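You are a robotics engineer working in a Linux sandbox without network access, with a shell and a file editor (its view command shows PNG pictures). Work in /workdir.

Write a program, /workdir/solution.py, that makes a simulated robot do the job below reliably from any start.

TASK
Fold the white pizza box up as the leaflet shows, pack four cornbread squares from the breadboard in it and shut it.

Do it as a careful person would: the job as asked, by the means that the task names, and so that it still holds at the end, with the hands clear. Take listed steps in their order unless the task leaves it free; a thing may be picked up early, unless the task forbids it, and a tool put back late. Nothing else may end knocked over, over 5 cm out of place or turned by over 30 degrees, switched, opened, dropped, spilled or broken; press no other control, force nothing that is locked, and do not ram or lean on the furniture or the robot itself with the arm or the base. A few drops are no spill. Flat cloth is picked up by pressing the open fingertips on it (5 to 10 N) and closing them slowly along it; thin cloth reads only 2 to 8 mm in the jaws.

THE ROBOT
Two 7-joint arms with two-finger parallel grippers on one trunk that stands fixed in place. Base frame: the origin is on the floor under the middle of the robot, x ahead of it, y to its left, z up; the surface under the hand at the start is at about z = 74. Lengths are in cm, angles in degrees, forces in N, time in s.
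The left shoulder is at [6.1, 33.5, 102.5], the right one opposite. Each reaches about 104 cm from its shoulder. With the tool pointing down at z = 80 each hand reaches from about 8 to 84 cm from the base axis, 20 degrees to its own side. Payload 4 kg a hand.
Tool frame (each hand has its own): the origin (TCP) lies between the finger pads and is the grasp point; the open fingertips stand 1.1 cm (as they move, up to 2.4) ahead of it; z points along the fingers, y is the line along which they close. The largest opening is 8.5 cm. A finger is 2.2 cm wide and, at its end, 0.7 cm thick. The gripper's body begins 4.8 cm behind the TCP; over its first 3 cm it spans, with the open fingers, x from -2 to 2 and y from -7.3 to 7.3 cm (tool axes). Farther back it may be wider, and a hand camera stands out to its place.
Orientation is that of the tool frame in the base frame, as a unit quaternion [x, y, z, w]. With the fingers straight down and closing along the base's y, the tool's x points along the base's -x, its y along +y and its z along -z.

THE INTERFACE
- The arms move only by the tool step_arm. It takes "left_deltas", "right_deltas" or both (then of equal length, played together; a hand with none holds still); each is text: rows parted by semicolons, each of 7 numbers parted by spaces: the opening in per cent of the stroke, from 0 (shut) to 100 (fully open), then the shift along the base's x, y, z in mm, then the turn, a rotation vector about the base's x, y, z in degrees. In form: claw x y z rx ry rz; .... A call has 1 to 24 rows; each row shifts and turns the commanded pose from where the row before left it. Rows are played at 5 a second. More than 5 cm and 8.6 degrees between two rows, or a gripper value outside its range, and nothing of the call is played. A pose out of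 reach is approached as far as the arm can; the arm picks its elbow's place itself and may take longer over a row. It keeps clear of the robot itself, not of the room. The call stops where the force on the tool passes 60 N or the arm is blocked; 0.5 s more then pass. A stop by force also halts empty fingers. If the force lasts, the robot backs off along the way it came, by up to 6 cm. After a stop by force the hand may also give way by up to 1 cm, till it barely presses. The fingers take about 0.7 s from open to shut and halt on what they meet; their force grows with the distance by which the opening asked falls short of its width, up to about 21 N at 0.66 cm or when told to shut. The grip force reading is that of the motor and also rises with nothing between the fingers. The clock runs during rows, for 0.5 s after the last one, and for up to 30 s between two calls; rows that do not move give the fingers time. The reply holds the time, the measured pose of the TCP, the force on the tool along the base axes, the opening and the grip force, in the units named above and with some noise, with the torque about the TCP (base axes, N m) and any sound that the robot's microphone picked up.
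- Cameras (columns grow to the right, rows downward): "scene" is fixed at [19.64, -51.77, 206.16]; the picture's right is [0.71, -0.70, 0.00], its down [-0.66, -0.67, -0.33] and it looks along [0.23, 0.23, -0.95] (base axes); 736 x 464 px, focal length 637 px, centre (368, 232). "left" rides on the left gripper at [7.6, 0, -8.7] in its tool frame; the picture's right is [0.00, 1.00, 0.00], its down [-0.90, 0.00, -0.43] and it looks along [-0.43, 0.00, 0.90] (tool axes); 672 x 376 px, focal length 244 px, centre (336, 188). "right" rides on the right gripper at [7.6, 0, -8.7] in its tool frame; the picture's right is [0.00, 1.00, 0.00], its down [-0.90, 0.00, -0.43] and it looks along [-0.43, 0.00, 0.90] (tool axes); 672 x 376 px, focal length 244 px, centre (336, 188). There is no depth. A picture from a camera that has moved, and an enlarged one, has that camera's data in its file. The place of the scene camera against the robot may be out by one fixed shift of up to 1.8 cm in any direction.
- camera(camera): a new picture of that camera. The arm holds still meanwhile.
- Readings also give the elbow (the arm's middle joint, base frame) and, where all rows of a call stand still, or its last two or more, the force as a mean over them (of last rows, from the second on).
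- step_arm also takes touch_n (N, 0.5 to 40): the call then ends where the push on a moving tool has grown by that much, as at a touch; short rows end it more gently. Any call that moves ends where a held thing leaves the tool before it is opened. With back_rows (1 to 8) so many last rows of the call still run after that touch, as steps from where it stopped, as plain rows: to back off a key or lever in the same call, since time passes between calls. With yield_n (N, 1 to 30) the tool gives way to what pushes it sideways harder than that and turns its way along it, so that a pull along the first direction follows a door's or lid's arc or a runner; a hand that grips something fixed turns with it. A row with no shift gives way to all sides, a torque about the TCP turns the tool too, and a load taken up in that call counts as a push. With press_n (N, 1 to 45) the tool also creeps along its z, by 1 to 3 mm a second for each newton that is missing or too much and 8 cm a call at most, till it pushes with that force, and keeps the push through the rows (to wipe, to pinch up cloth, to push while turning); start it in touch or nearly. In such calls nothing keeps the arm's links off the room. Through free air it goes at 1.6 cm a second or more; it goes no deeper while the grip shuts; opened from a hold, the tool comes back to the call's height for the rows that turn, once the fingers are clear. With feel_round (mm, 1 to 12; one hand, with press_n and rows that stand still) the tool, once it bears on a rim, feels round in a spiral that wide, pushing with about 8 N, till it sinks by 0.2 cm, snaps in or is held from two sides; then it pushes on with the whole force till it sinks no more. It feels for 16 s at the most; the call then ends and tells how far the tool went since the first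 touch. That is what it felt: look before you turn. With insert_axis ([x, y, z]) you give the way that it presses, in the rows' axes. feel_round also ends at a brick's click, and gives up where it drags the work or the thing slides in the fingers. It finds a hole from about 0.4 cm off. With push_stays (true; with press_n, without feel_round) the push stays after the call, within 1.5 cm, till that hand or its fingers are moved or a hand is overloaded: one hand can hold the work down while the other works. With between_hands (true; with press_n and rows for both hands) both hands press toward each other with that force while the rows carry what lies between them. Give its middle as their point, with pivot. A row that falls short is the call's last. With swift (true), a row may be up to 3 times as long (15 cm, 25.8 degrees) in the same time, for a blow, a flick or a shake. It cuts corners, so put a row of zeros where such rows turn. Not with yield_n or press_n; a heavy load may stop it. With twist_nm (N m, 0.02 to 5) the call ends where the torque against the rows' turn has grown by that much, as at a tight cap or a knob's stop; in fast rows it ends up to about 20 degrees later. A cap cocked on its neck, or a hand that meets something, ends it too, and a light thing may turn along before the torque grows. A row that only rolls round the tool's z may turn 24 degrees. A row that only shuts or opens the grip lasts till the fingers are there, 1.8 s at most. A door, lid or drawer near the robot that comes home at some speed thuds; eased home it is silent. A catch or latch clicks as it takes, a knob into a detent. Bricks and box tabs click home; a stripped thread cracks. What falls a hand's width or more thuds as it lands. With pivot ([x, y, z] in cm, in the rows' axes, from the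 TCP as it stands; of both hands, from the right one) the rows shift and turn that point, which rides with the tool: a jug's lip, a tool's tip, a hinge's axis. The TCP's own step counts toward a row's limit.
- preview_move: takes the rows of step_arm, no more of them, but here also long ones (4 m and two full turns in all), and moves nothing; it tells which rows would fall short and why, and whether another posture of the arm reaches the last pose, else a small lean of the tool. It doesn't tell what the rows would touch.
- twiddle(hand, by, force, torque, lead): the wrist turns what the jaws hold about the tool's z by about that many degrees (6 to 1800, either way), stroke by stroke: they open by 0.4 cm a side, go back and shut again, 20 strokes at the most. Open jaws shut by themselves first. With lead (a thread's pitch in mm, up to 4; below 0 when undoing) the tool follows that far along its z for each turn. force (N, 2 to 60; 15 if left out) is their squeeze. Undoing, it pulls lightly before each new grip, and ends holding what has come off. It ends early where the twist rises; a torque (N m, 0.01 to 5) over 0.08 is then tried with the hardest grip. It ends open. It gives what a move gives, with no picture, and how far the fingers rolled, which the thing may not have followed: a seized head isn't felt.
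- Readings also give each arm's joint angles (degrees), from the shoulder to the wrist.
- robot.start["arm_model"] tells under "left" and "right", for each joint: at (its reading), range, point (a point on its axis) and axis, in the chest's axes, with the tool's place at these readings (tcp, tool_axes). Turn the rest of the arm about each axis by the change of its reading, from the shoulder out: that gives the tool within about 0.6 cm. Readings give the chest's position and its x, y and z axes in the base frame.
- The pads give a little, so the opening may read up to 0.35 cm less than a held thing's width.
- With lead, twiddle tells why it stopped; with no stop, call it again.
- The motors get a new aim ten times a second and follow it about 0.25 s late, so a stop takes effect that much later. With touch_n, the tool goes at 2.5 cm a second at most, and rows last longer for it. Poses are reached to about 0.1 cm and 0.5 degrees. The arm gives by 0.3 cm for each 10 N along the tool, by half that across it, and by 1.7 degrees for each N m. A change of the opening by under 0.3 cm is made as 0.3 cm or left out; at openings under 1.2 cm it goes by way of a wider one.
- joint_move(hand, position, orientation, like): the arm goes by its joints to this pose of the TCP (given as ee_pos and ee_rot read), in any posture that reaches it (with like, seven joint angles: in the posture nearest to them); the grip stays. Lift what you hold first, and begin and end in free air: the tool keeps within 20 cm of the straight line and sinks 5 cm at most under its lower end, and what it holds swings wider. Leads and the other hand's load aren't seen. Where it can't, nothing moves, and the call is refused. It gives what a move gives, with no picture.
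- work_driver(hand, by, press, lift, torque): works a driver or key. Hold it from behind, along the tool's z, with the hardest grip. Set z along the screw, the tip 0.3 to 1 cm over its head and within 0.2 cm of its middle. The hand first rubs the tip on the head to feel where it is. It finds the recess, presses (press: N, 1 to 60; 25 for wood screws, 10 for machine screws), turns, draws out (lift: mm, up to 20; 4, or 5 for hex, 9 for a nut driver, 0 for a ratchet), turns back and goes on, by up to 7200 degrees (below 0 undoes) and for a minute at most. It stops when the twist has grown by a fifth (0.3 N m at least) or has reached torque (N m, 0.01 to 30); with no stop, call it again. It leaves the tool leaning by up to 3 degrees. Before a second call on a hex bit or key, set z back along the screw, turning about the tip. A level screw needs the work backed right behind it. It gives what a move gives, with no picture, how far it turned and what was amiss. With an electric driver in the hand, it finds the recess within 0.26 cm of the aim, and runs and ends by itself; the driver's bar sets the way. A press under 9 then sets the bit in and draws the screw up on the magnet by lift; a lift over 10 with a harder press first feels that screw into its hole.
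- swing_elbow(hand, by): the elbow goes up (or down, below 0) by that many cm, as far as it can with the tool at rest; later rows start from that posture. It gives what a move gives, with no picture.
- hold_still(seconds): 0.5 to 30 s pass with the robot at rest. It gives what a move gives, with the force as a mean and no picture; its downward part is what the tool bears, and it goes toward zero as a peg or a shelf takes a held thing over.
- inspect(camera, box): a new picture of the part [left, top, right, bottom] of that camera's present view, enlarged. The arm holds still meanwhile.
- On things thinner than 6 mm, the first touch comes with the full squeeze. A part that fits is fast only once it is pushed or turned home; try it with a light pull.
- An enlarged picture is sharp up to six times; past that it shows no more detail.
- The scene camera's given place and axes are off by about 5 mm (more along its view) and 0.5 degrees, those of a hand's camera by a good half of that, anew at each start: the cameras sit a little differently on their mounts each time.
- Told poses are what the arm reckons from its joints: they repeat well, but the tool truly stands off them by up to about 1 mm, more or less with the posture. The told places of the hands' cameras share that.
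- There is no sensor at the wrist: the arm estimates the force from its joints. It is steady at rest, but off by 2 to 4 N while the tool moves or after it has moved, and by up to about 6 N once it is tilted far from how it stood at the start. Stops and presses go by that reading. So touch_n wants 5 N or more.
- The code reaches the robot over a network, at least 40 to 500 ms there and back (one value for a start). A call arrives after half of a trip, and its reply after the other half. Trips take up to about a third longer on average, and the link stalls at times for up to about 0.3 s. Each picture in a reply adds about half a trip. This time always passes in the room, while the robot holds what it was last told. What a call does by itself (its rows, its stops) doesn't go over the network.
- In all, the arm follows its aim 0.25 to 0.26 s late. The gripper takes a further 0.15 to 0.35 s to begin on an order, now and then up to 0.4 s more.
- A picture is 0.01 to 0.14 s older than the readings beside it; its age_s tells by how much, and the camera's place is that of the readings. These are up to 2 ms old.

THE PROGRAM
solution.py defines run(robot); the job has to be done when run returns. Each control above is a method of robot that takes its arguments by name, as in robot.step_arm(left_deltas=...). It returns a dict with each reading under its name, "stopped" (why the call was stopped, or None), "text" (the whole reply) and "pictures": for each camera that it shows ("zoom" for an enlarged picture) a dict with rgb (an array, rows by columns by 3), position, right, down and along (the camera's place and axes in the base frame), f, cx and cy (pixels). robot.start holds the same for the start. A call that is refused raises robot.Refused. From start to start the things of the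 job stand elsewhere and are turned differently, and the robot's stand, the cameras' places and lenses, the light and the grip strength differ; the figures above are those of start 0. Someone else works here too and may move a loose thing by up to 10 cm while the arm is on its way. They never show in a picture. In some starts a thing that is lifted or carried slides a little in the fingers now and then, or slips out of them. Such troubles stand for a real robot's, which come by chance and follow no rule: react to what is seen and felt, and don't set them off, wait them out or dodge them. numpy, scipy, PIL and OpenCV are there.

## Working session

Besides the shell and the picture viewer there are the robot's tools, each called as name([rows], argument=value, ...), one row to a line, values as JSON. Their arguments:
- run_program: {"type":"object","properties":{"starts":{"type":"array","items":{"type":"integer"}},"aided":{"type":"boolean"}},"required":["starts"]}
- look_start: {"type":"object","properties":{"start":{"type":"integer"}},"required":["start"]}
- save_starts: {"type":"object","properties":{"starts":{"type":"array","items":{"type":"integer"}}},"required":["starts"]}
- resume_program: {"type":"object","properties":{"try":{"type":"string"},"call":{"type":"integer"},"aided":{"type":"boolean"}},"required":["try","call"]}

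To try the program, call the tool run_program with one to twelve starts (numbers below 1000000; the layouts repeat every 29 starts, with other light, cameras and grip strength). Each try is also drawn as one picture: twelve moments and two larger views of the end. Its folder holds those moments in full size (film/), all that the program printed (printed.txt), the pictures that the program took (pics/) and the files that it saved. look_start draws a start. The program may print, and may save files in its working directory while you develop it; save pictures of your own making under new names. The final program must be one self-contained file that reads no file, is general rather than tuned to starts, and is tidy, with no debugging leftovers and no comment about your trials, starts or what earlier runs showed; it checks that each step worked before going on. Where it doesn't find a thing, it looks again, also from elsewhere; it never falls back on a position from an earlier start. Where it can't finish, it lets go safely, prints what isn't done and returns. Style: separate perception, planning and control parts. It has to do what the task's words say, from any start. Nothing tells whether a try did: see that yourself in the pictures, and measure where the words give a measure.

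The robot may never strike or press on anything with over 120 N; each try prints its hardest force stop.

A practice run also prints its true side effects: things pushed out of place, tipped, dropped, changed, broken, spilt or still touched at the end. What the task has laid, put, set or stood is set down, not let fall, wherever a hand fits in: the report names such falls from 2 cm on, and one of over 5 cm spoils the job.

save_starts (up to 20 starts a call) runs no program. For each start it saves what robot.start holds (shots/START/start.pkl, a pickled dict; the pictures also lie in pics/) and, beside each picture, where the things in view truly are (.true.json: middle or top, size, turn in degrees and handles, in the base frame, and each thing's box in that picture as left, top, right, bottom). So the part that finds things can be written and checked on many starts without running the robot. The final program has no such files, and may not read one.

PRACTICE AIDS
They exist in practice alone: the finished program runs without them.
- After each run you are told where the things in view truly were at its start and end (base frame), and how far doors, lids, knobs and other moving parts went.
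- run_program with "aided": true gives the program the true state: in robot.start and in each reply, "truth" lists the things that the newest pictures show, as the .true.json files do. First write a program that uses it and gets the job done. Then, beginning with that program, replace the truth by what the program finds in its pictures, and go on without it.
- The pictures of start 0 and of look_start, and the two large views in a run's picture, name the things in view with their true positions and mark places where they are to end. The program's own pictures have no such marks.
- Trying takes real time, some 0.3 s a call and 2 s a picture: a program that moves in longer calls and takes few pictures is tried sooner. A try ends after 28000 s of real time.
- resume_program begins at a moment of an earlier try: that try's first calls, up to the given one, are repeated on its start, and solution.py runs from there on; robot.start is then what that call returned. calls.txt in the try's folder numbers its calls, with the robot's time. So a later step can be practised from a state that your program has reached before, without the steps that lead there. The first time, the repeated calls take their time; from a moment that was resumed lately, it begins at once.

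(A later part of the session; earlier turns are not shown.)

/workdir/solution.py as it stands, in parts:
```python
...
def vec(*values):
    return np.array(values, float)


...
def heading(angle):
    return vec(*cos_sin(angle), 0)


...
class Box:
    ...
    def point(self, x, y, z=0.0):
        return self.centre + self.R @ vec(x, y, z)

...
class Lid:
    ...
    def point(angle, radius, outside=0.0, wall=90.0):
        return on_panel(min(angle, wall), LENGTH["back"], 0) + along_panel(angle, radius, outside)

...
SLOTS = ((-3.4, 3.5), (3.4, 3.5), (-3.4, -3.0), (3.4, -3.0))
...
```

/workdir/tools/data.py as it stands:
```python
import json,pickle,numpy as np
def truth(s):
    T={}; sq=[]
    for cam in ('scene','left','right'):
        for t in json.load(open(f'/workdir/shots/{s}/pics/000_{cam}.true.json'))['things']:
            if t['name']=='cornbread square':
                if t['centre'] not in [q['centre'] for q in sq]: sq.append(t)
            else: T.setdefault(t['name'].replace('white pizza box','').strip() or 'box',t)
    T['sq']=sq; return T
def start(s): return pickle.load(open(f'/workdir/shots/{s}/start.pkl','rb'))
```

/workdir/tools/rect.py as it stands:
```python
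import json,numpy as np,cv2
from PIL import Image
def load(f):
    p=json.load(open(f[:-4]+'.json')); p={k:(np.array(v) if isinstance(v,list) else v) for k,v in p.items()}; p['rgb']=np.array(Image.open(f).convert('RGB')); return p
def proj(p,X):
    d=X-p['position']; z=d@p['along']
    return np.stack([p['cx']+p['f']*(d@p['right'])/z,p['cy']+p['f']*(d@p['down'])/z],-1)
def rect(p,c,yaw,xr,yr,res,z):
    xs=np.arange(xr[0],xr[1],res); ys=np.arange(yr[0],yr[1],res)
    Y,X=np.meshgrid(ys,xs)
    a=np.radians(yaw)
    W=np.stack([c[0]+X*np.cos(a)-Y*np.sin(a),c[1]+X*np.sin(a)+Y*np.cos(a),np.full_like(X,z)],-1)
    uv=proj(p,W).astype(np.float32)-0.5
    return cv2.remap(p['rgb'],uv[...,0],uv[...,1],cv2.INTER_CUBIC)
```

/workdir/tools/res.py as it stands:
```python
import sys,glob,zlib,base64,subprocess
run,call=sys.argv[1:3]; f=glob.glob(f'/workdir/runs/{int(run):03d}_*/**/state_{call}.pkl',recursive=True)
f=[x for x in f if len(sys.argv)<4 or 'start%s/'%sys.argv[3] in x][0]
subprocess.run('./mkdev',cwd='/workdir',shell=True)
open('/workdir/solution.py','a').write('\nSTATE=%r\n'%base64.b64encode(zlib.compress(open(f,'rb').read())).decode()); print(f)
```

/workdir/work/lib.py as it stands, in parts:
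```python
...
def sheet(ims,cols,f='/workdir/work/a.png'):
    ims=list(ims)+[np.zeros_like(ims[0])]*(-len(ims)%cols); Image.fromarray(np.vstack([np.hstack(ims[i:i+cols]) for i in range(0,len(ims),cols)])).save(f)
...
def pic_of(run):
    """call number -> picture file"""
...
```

resume_program(try="062_start87", call=369, aided=true)

```text
start 87: the program ran to its end; ended at 1009 s after 62 calls; force stops 0; side effects: cornbread broken; cornbread was dropped, not set down; cornbread square was let fall 5 cm into its place; cornbread square was let fall 4 cm into its place; picture: runs/065_start87/film.png
truly, at the start (base frame, cm): white pizza box middle [63.1, -27.6, 74.2], turned 161.0 degrees; cornbread square middle [50.7, 4.8, 76.5], turned 98.0 degrees; white pizza box inside top [63.1, -27.7, 74.3], turned 161.0 degrees; cornbread square middle [60.5, -2.5, 76.5], turned 97.0 degrees; cornbread square middle [51.3, -3.2, 76.5], turned 94.0 degrees; cornbread square middle [59.9, 5.5, 76.5], turned 92.0 degrees; white pizza box right back ear middle [48.9, -35.0, 74.2], turned to -0.0 degrees (shut 90.0, open 0.0); white pizza box back wall middle [59.4, -38.6, 74.2], turned to -0.1 degrees (shut 90.0, open 0.0); white pizza box right lid wing middle [46.2, -46.2, 74.1], turned to 0.0 degrees (shut 90.0, open 0.0); white pizza box right side middle [52.6, -24.0, 74.2], turned to -0.0 degrees (shut 90.0, open 0.0); white pizza box lid middle [55.9, -49.1, 74.1], turned to 0.1 degrees (shut 90.0, open 0.0); breadboard middle [55.6, 1.1, 74.5], turned 95.0 degrees; napkin middle [55.7, 22.2, 75.8], its own corners [[59.8, 24.4, 74.1], [65.3, 18.4, 74.1], [57.2, 13.3, 74.1], [44.6, 31.0, 74.1]], 29% lying open; white pizza box left back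 ear middle [70.0, -42.1, 74.2], turned to -0.0 degrees (shut 90.0, open 0.0); white pizza box left lid wing middle [65.4, -52.7, 74.1], turned to 0.0 degrees (shut 90.0, open 0.0); white pizza box left side middle [73.7, -31.1, 74.2], turned to -0.0 degrees (shut 90.0, open 0.0)
truly, at the end (base frame, cm): white pizza box middle [47.6, -19.9, 74.1], turned -179.0 degrees; cornbread square middle [51.3, -14.1, 76.9], turned -15.0 degrees; white pizza box inside top [47.6, -20.1, 74.3], turned -179.0 degrees; cornbread square middle [42.3, -6.5, 76.6], turned 5.0 degrees; cornbread square middle [61.5, 5.7, 79.5], turned 20.0 degrees; cornbread square middle [59.9, 5.5, 76.5], turned 91.0 degrees; white pizza box lid flap middle [47.9, -46.5, 90.0], turned to 49.3 degrees (shut 90.0, open 0.0); white pizza box right lid wing middle [39.7, -38.8, 84.3], turned to 94.4 degrees (shut 90.0, open 0.0); white pizza box lid middle [47.8, -39.7, 82.6], turned to -0.4 degrees (shut 90.0, open 0.0); white pizza box left lid wing middle [55.9, -38.7, 84.3], turned to 94.2 degrees (shut 90.0, open 0.0); napkin middle [55.7, 22.2, 75.8], its own corners [[59.8, 24.4, 74.1], [65.3, 18.4, 74.1], [57.2, 13.3, 74.1], [44.6, 31.0, 74.1]], 29% lying open; white pizza box right back ear middle [41.7, -29.0, 76.7], turned to 84.5 degrees (shut 90.0, open 0.0); white pizza box back wall middle [47.7, -31.0, 75.7], turned to 38.8 degrees (shut 90.0, open 0.0); white pizza box left back ear middle [53.6, -28.9, 76.6], turned to 85.0 degrees (shut 90.0, open 0.0); breadboard middle [55.6, 1.1, 74.5], turned 95.0 degrees; white pizza box right side middle [38.9, -20.0, 76.6], turned to 88.7 degrees (shut 90.0, open 0.0)
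truly, parts that move: white pizza box right back ear turns from 90 (shut) to 0 (open) degrees: -0 at the start, -0 to 84.5 on the way, 84.5 at the end; white pizza box back wall turns from 90 (shut) to 0 (open) degrees: -0.1 at the start, -0.3 to 90.5 on the way, 38.8 at the end; white pizza box right lid wing turns from 90 (shut) to 0 (open) degrees: 0 at the start, 0 to 159.8 on the way, 94.4 at the end; white pizza box right side turns from 90 (shut) to 0 (open) degrees: -0 at the start, -0 to 88.8 on the way, 88.7 at the end; white pizza box lid turns from 90 (shut) to 0 (open) degrees: 0.1 at the start, -0.4 to 0.7 on the way, -0.4 at the end; white pizza box left back ear turns from 90 (shut) to 0 (open) degrees: -0 at the start, -0 to 90.1 on the way, 85 at the end; white pizza box left lid wing turns from 90 (shut) to 0 (open) degrees: 0 at the start, 0 to 159.5 on the way, 94.2 at the end; white pizza box left side turns from 90 (shut) to 0 (open) degrees: -0 at the start, -0 to 89.5 on the way, 89.2 at the end
END t=1008 calls=62 real=816
```

```bash
cd /workdir && grep "REC" runs/065_start87/log.txt | cut -c1-420; grep -i "heard\|broke" runs/065_start87/log.txt | cut -c1-200; cat > work/t45.py <<'E'
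exec(open('work/lib.py').read())
import ast
run=sys.argv[1]; P=pic_of(run); ims=[]
for l in open(f'runs/{run}/log.txt'):
    if l.startswith('REC'):
        cs=ast.literal_eval(_re.search(r'\[[\d, ]+\]',l)[0])
        ims+=[cv2.resize(load(P[c])['rgb'][60:230,216:456],None,fx=2,fy=2,interpolation=cv2.INTER_CUBIC) for c in cs]
sheet(ims,3)
E
python3 work/t45.py 065_start87
```

```text
REC wall in 0.8 [15, 17, 19] [([51.3, -14.1, 76.9], -15.0, 90, [74.3, 79.5]), ([60.5, -2.5, 76.5], 97.0, 0, [75.0, 78.0]), ([59.9, 5.5, 76.5], 92.0, 0, [75.0, 78.0]), ([50.7, 4.8, 76.5], 98.0, 0, [75.0, 78.0])]
REC wall out 0.8 [33, 35, 37] [([51.3, -14.1, 76.9], -15.0, 90, [74.3, 79.5]), ([42.3, -6.5, 76.6], 5.0, 90, [74.0, 79.2]), ([59.9, 5.5, 76.5], 92.0, 0, [75.0, 78.0]), ([50.7, 4.8, 76.5], 98.0, 0, [75.0, 78.0])]
REC on square 1.6 [55, 57, 59] [([51.3, -14.1, 76.9], -15.0, 90, [74.3, 79.5]), ([42.3, -6.5, 76.6], 5.0, 90, [74.0, 79.2]), ([61.5, 5.7, 79.5], 20.0, 0, [78.0, 81.0]), ([59.9, 5.5, 76.5], 91.0, 0, [75.0, 78.0])]
```

View /workdir/work/a.png

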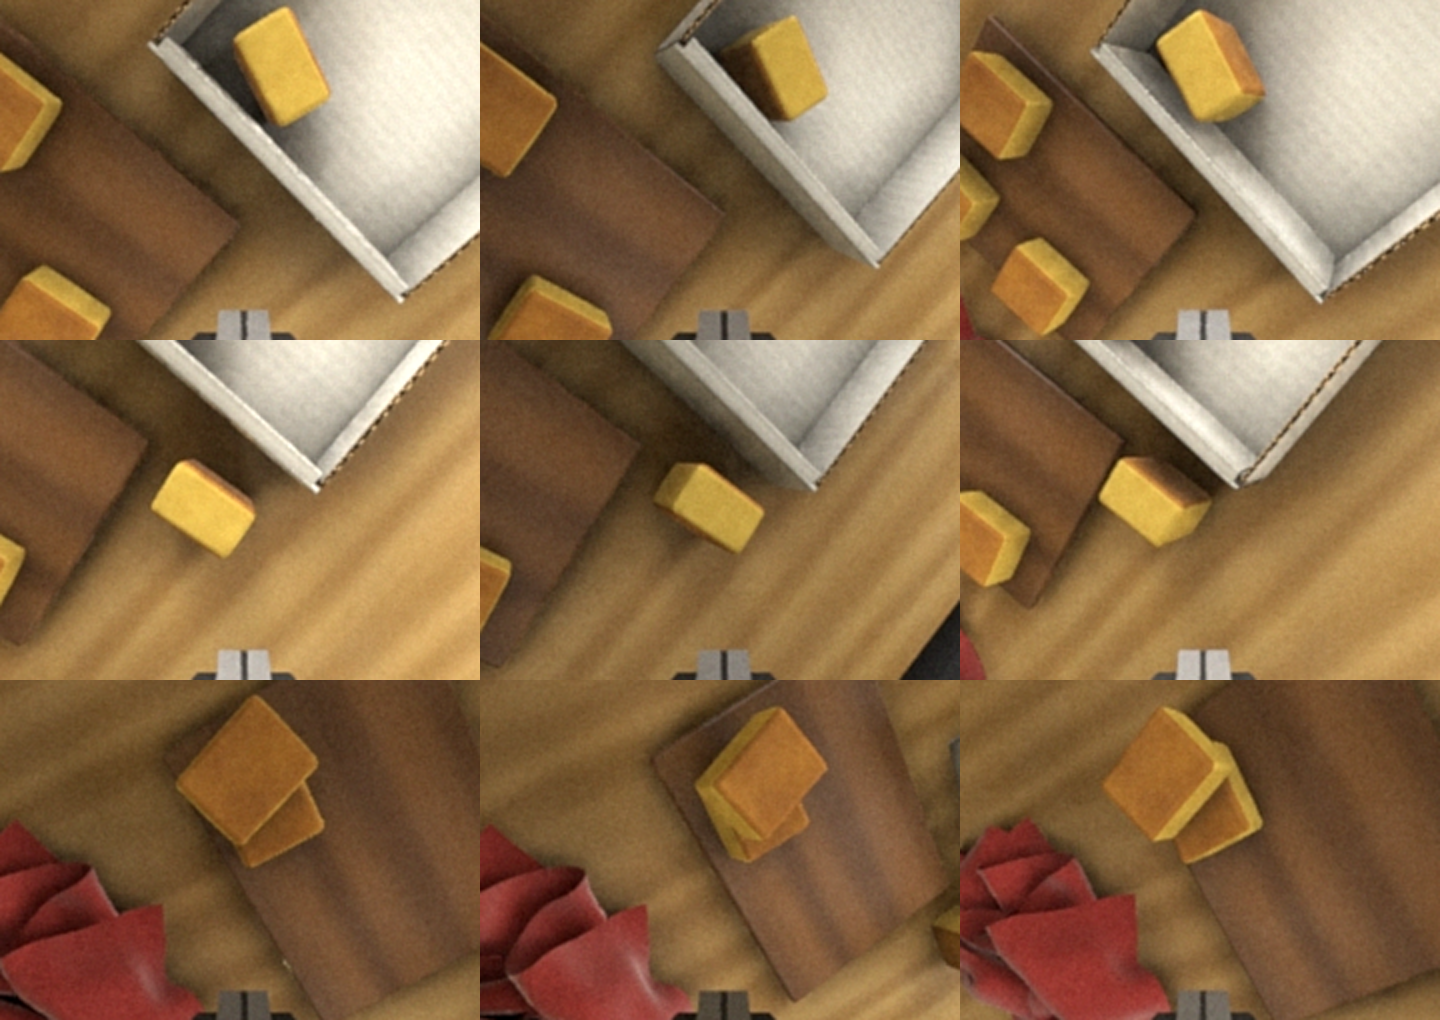

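```bash
cd /workdir && ls runs/062_start84/state_* | tr '\n' ' '; tools/lg 062_start84 'SEEN' bw | cut -c1-60 | tail -4; cat > dev/dropB.py <<'E'
def edge(b,q):
    t=TR['breadboard']; c=vec(*t['centre']); return min((c+8.4*heading(t['yaw']+a)+4*heading(t['yaw']+90) for a in (0,180)),key=lambda p:np.linalg.norm(p-b.centre))
PLAN=[('place',lambda b,q:b.point(*SLOTS[0]),0),('box on square 2.9',lambda b,q:b.point(-3.0,0.6),12),('board edge',edge,25),('wall in 1.9',lambda b,q:b.point(4.5,W+1.9),-20)]
E
cat > dev/dropC.py <<'E'
PLAN=[('wall exact',lambda b,q:b.point(-3.5,W),8),('wall out 2',lambda b,q:b.point(5,W-2.0),30),('on square 2.9',lambda b,q:q[3].foot+vec(1,-2.8,0),35)]
E
cat > dev/dropD.py <<'E'
PLAN=[('mid box',lambda b,q:b.point(0.3,-0.5),25),('box on square 0.4',lambda b,q:b.point(0.5,-0.8),22),('on square 3.6',lambda b,q:q[3].foot+vec(-2,-3,0),-30)]
E
tools/lg 062_start82 'SEEN' bw | cut -c1-60 | tail -4; python3 tools/res.py 62 369 87 && cat dev/drop.py dev/dropC.py >> solution.py
```

```text
runs/062_start84/state_103.pkl runs/062_start84/state_139.pkl runs/062_start84/state_15.pkl runs/062_start84/state_176.pkl runs/062_start84/state_234.pkl runs/062_start84/state_263.pkl runs/062_start84/state_293.pkl runs/062_start84/state_322.pkl runs/062_start84/state_350.pkl runs/062_start84/state_436.pkl runs/062_start84/state_45.pkl runs/062_start84/state_472.pkl runs/062_start84/state_59.pkl runs/062_start84/state_89.pkl #322 SEEN t=779 (47.7 -19.4 179)
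#350 SEEN t=839 (47.6 -19.5 179) bw=30
#436 SEEN t=1024 (47.6 -19.5 179) bw=34
#472 SEEN t=1103 (47.7 -19.2 179) bw=84
#468 SEEN t=1217 (48.2 -20.5 180)
#506 SEEN t=1309 (48.1 -20.7 180) bw=35
#602 SEEN t=1531 (48.1 -20.8 180) bw=36
#638 SEEN t=1623 (48.0 -20.7 180) bw=86
/workdir/runs/062_start87/state_369.pkl
```

resume_program(try="062_start87", call=369, aided=true)

```text
start 87: the program ran to its end; ended at 1001 s after 58 calls; force stops 0; side effects: cornbread was dropped, not set down; cornbread square was let fall 4 cm into its place; cornbread square was let fall 5 cm into its place; cornbread square was let fall 3 cm into its place; picture: runs/066_start87/film.png
truly, at the start (base frame, cm): white pizza box middle [63.1, -27.6, 74.2], turned 161.0 degrees; cornbread square middle [50.7, 4.8, 76.5], turned 98.0 degrees; white pizza box inside top [63.1, -27.7, 74.3], turned 161.0 degrees; cornbread square middle [60.5, -2.5, 76.5], turned 97.0 degrees; cornbread square middle [51.3, -3.2, 76.5], turned 94.0 degrees; cornbread square middle [59.9, 5.5, 76.5], turned 92.0 degrees; white pizza box right back ear middle [48.9, -35.0, 74.2], turned to -0.0 degrees (shut 90.0, open 0.0); white pizza box back wall middle [59.4, -38.6, 74.2], turned to -0.1 degrees (shut 90.0, open 0.0); white pizza box right lid wing middle [46.2, -46.2, 74.1], turned to 0.0 degrees (shut 90.0, open 0.0); white pizza box right side middle [52.6, -24.0, 74.2], turned to -0.0 degrees (shut 90.0, open 0.0); white pizza box lid middle [55.9, -49.1, 74.1], turned to 0.1 degrees (shut 90.0, open 0.0); breadboard middle [55.6, 1.1, 74.5], turned 95.0 degrees; napkin middle [55.7, 22.2, 75.8], its own corners [[59.8, 24.4, 74.1], [65.3, 18.4, 74.1], [57.2, 13.3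, 74.1], [44.6, 31.0, 74.1]], 29% lying open; white pizza box left back ear middle [70.0, -42.1, 74.2], turned to -0.0 degrees (shut 90.0, open 0.0); white pizza box left lid wing middle [65.4, -52.7, 74.1], turned to 0.0 degrees (shut 90.0, open 0.0); white pizza box left side middle [73.7, -31.1, 74.2], turned to -0.0 degrees (shut 90.0, open 0.0)
truly, at the end (base frame, cm): white pizza box middle [47.6, -20.5, 74.1], turned -180.0 degrees; cornbread square middle [51.2, -8.7, 77.0], turned 0.0 degrees; white pizza box inside top [47.6, -20.7, 74.3], turned -180.0 degrees; cornbread square middle [40.2, -6.2, 76.6], turned 14.0 degrees; cornbread square middle [63.4, 0.8, 77.6], turned 15.0 degrees; cornbread square middle [59.9, 5.5, 76.5], turned 91.0 degrees; white pizza box lid flap middle [47.6, -47.3, 89.8], turned to 49.3 degrees (shut 90.0, open 0.0); white pizza box right lid wing middle [39.6, -39.4, 84.2], turned to 94.4 degrees (shut 90.0, open 0.0); white pizza box lid middle [47.6, -40.3, 82.5], turned to -0.4 degrees (shut 90.0, open 0.0); white pizza box left lid wing middle [55.7, -39.4, 84.2], turned to 94.2 degrees (shut 90.0, open 0.0); napkin middle [55.7, 22.2, 75.8], its own corners [[59.8, 24.4, 74.1], [65.3, 18.4, 74.1], [57.2, 13.3, 74.1], [44.6, 31.0, 74.1]], 29% lying open; white pizza box right back ear middle [41.6, -29.6, 76.7], turned to 84.4 degrees (shut 90.0, open 0.0); white pizza box back wall middle [47.6, -31.6, 75.7], turned to 38.2 degrees (shut 90.0, open 0.0); white pizza box left back ear middle [53.5, -29.5, 76.6], turned to 85.0 degrees (shut 90.0, open 0.0); breadboard middle [55.6, 1.1, 74.5], turned 95.0 degrees; white pizza box right side middle [38.9, -20.5, 76.6], turned to 88.7 degrees (shut 90.0, open 0.0)
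truly, parts that move: white pizza box right back ear turns from 90 (shut) to 0 (open) degrees: -0 at the start, -0 to 84.5 on the way, 84.4 at the end; white pizza box back wall turns from 90 (shut) to 0 (open) degrees: -0.1 at the start, -0.1 to 39 on the way, 38.2 at the end; white pizza box right lid wing turns from 90 (shut) to 0 (open) degrees: 0 at the start, 0 to 94.4 on the way, 94.4 at the end; white pizza box right side turns from 90 (shut) to 0 (open) degrees: -0 at the start, -0 to 88.7 on the way, 88.7 at the end; white pizza box lid turns from 90 (shut) to 0 (open) degrees: 0.1 at the start, -0.4 to 0.1 on the way, -0.4 at the end; white pizza box left back ear turns from 90 (shut) to 0 (open) degrees: -0 at the start, -0 to 85.1 on the way, 85 at the end; white pizza box left lid wing turns from 90 (shut) to 0 (open) degrees: 0 at the start, 0 to 94.2 on the way, 94.2 at the end; white pizza box left side turns from 90 (shut) to 0 (open) degrees: -0 at the start, -0 to 89.2 on the way, 89.2 at the end
END t=1001 calls=58 real=129
```

```bash
cd /workdir && ls && wc -l src/*.py && diff -rq src work/src_064 && echo same
```

```text
__pycache__
dev
log.txt
mk
mkdev
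mkfinal
pics
runs
shots
solution.py
src
start0
tools
work
  177 src/a_geom.py
  339 src/b_see.py
  567 src/c_plan.py
  251 src/d_ctrl.py
  406 src/e_job.py
 1740 total
same
# notes
Leaflet: 2 sides up, 3 four ears in, 4 front wall up, 5 wall top over, 6 inner wall down (tabs in slots), 7 back wall+lid up, 8 wings+flap in, 9 shut (wings+flap inside).
Box frame: front=-y, right=+x, truth yaw = x axis. base +-8.65 x +-9.16, t=0.3; side to 13.6; ear hinge y=+-8.82; front wall to -14.08, top to -14.72, inner to -19.3 (tabs -19.6); back wall to 14.05; lid to 31.38; flap to 35.6; wing hinge 8.17 to 12.4
Gripper (Robotiq 2F85, tool frame, shut): pads z -1.5..2.3(2.4), x+-1.1, y+-0.7; finger backs to z=1.7,y+-1.25,x+-0.75; linkage (y+-2.9,z-2.2)->(y+-6.2,z-6.5), x+-1.7; body r 3.7 from z=-10; camera cube x 6.5..9.8,z -11.6..-8.4; block x -5.3..-3,z -12.2..-8.4; vision module x 4..9,y+-5,z-16..-13
step_arm gives no pictures. truth limited to ~16 things. dev: ./mk dev/lib0.py dev/eN.py -> solution.py ; tools/mont.py out cols scale files
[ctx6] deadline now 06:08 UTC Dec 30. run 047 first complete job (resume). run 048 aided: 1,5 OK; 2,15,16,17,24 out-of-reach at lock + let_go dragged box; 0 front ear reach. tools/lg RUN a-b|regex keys
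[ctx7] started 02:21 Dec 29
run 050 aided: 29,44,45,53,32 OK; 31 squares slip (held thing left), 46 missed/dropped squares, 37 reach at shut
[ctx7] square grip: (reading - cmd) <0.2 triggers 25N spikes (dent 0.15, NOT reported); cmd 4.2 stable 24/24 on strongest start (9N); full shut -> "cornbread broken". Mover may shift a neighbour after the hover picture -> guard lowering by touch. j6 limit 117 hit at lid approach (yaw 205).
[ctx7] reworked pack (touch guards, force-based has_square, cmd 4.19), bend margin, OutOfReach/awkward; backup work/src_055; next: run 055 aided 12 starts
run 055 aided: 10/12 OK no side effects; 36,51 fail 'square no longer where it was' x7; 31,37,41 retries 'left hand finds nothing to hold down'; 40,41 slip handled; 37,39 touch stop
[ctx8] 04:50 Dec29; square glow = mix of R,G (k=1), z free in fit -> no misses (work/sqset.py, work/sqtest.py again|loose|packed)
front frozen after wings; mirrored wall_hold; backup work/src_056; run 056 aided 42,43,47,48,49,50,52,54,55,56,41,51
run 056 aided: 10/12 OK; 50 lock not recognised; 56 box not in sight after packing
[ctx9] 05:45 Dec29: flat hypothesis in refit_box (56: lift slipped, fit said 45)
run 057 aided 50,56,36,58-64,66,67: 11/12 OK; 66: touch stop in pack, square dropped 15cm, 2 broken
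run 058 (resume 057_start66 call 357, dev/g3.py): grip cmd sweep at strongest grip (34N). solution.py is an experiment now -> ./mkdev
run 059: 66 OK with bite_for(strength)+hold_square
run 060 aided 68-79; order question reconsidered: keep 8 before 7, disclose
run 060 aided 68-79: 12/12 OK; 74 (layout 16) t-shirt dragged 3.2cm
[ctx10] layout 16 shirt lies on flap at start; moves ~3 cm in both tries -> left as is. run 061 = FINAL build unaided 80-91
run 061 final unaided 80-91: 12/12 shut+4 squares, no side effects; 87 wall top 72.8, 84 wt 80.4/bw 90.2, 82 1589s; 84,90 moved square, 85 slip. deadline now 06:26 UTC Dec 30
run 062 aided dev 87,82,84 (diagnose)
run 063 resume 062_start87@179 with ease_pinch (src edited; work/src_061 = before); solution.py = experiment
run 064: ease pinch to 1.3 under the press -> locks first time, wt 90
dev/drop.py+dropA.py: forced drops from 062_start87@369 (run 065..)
```

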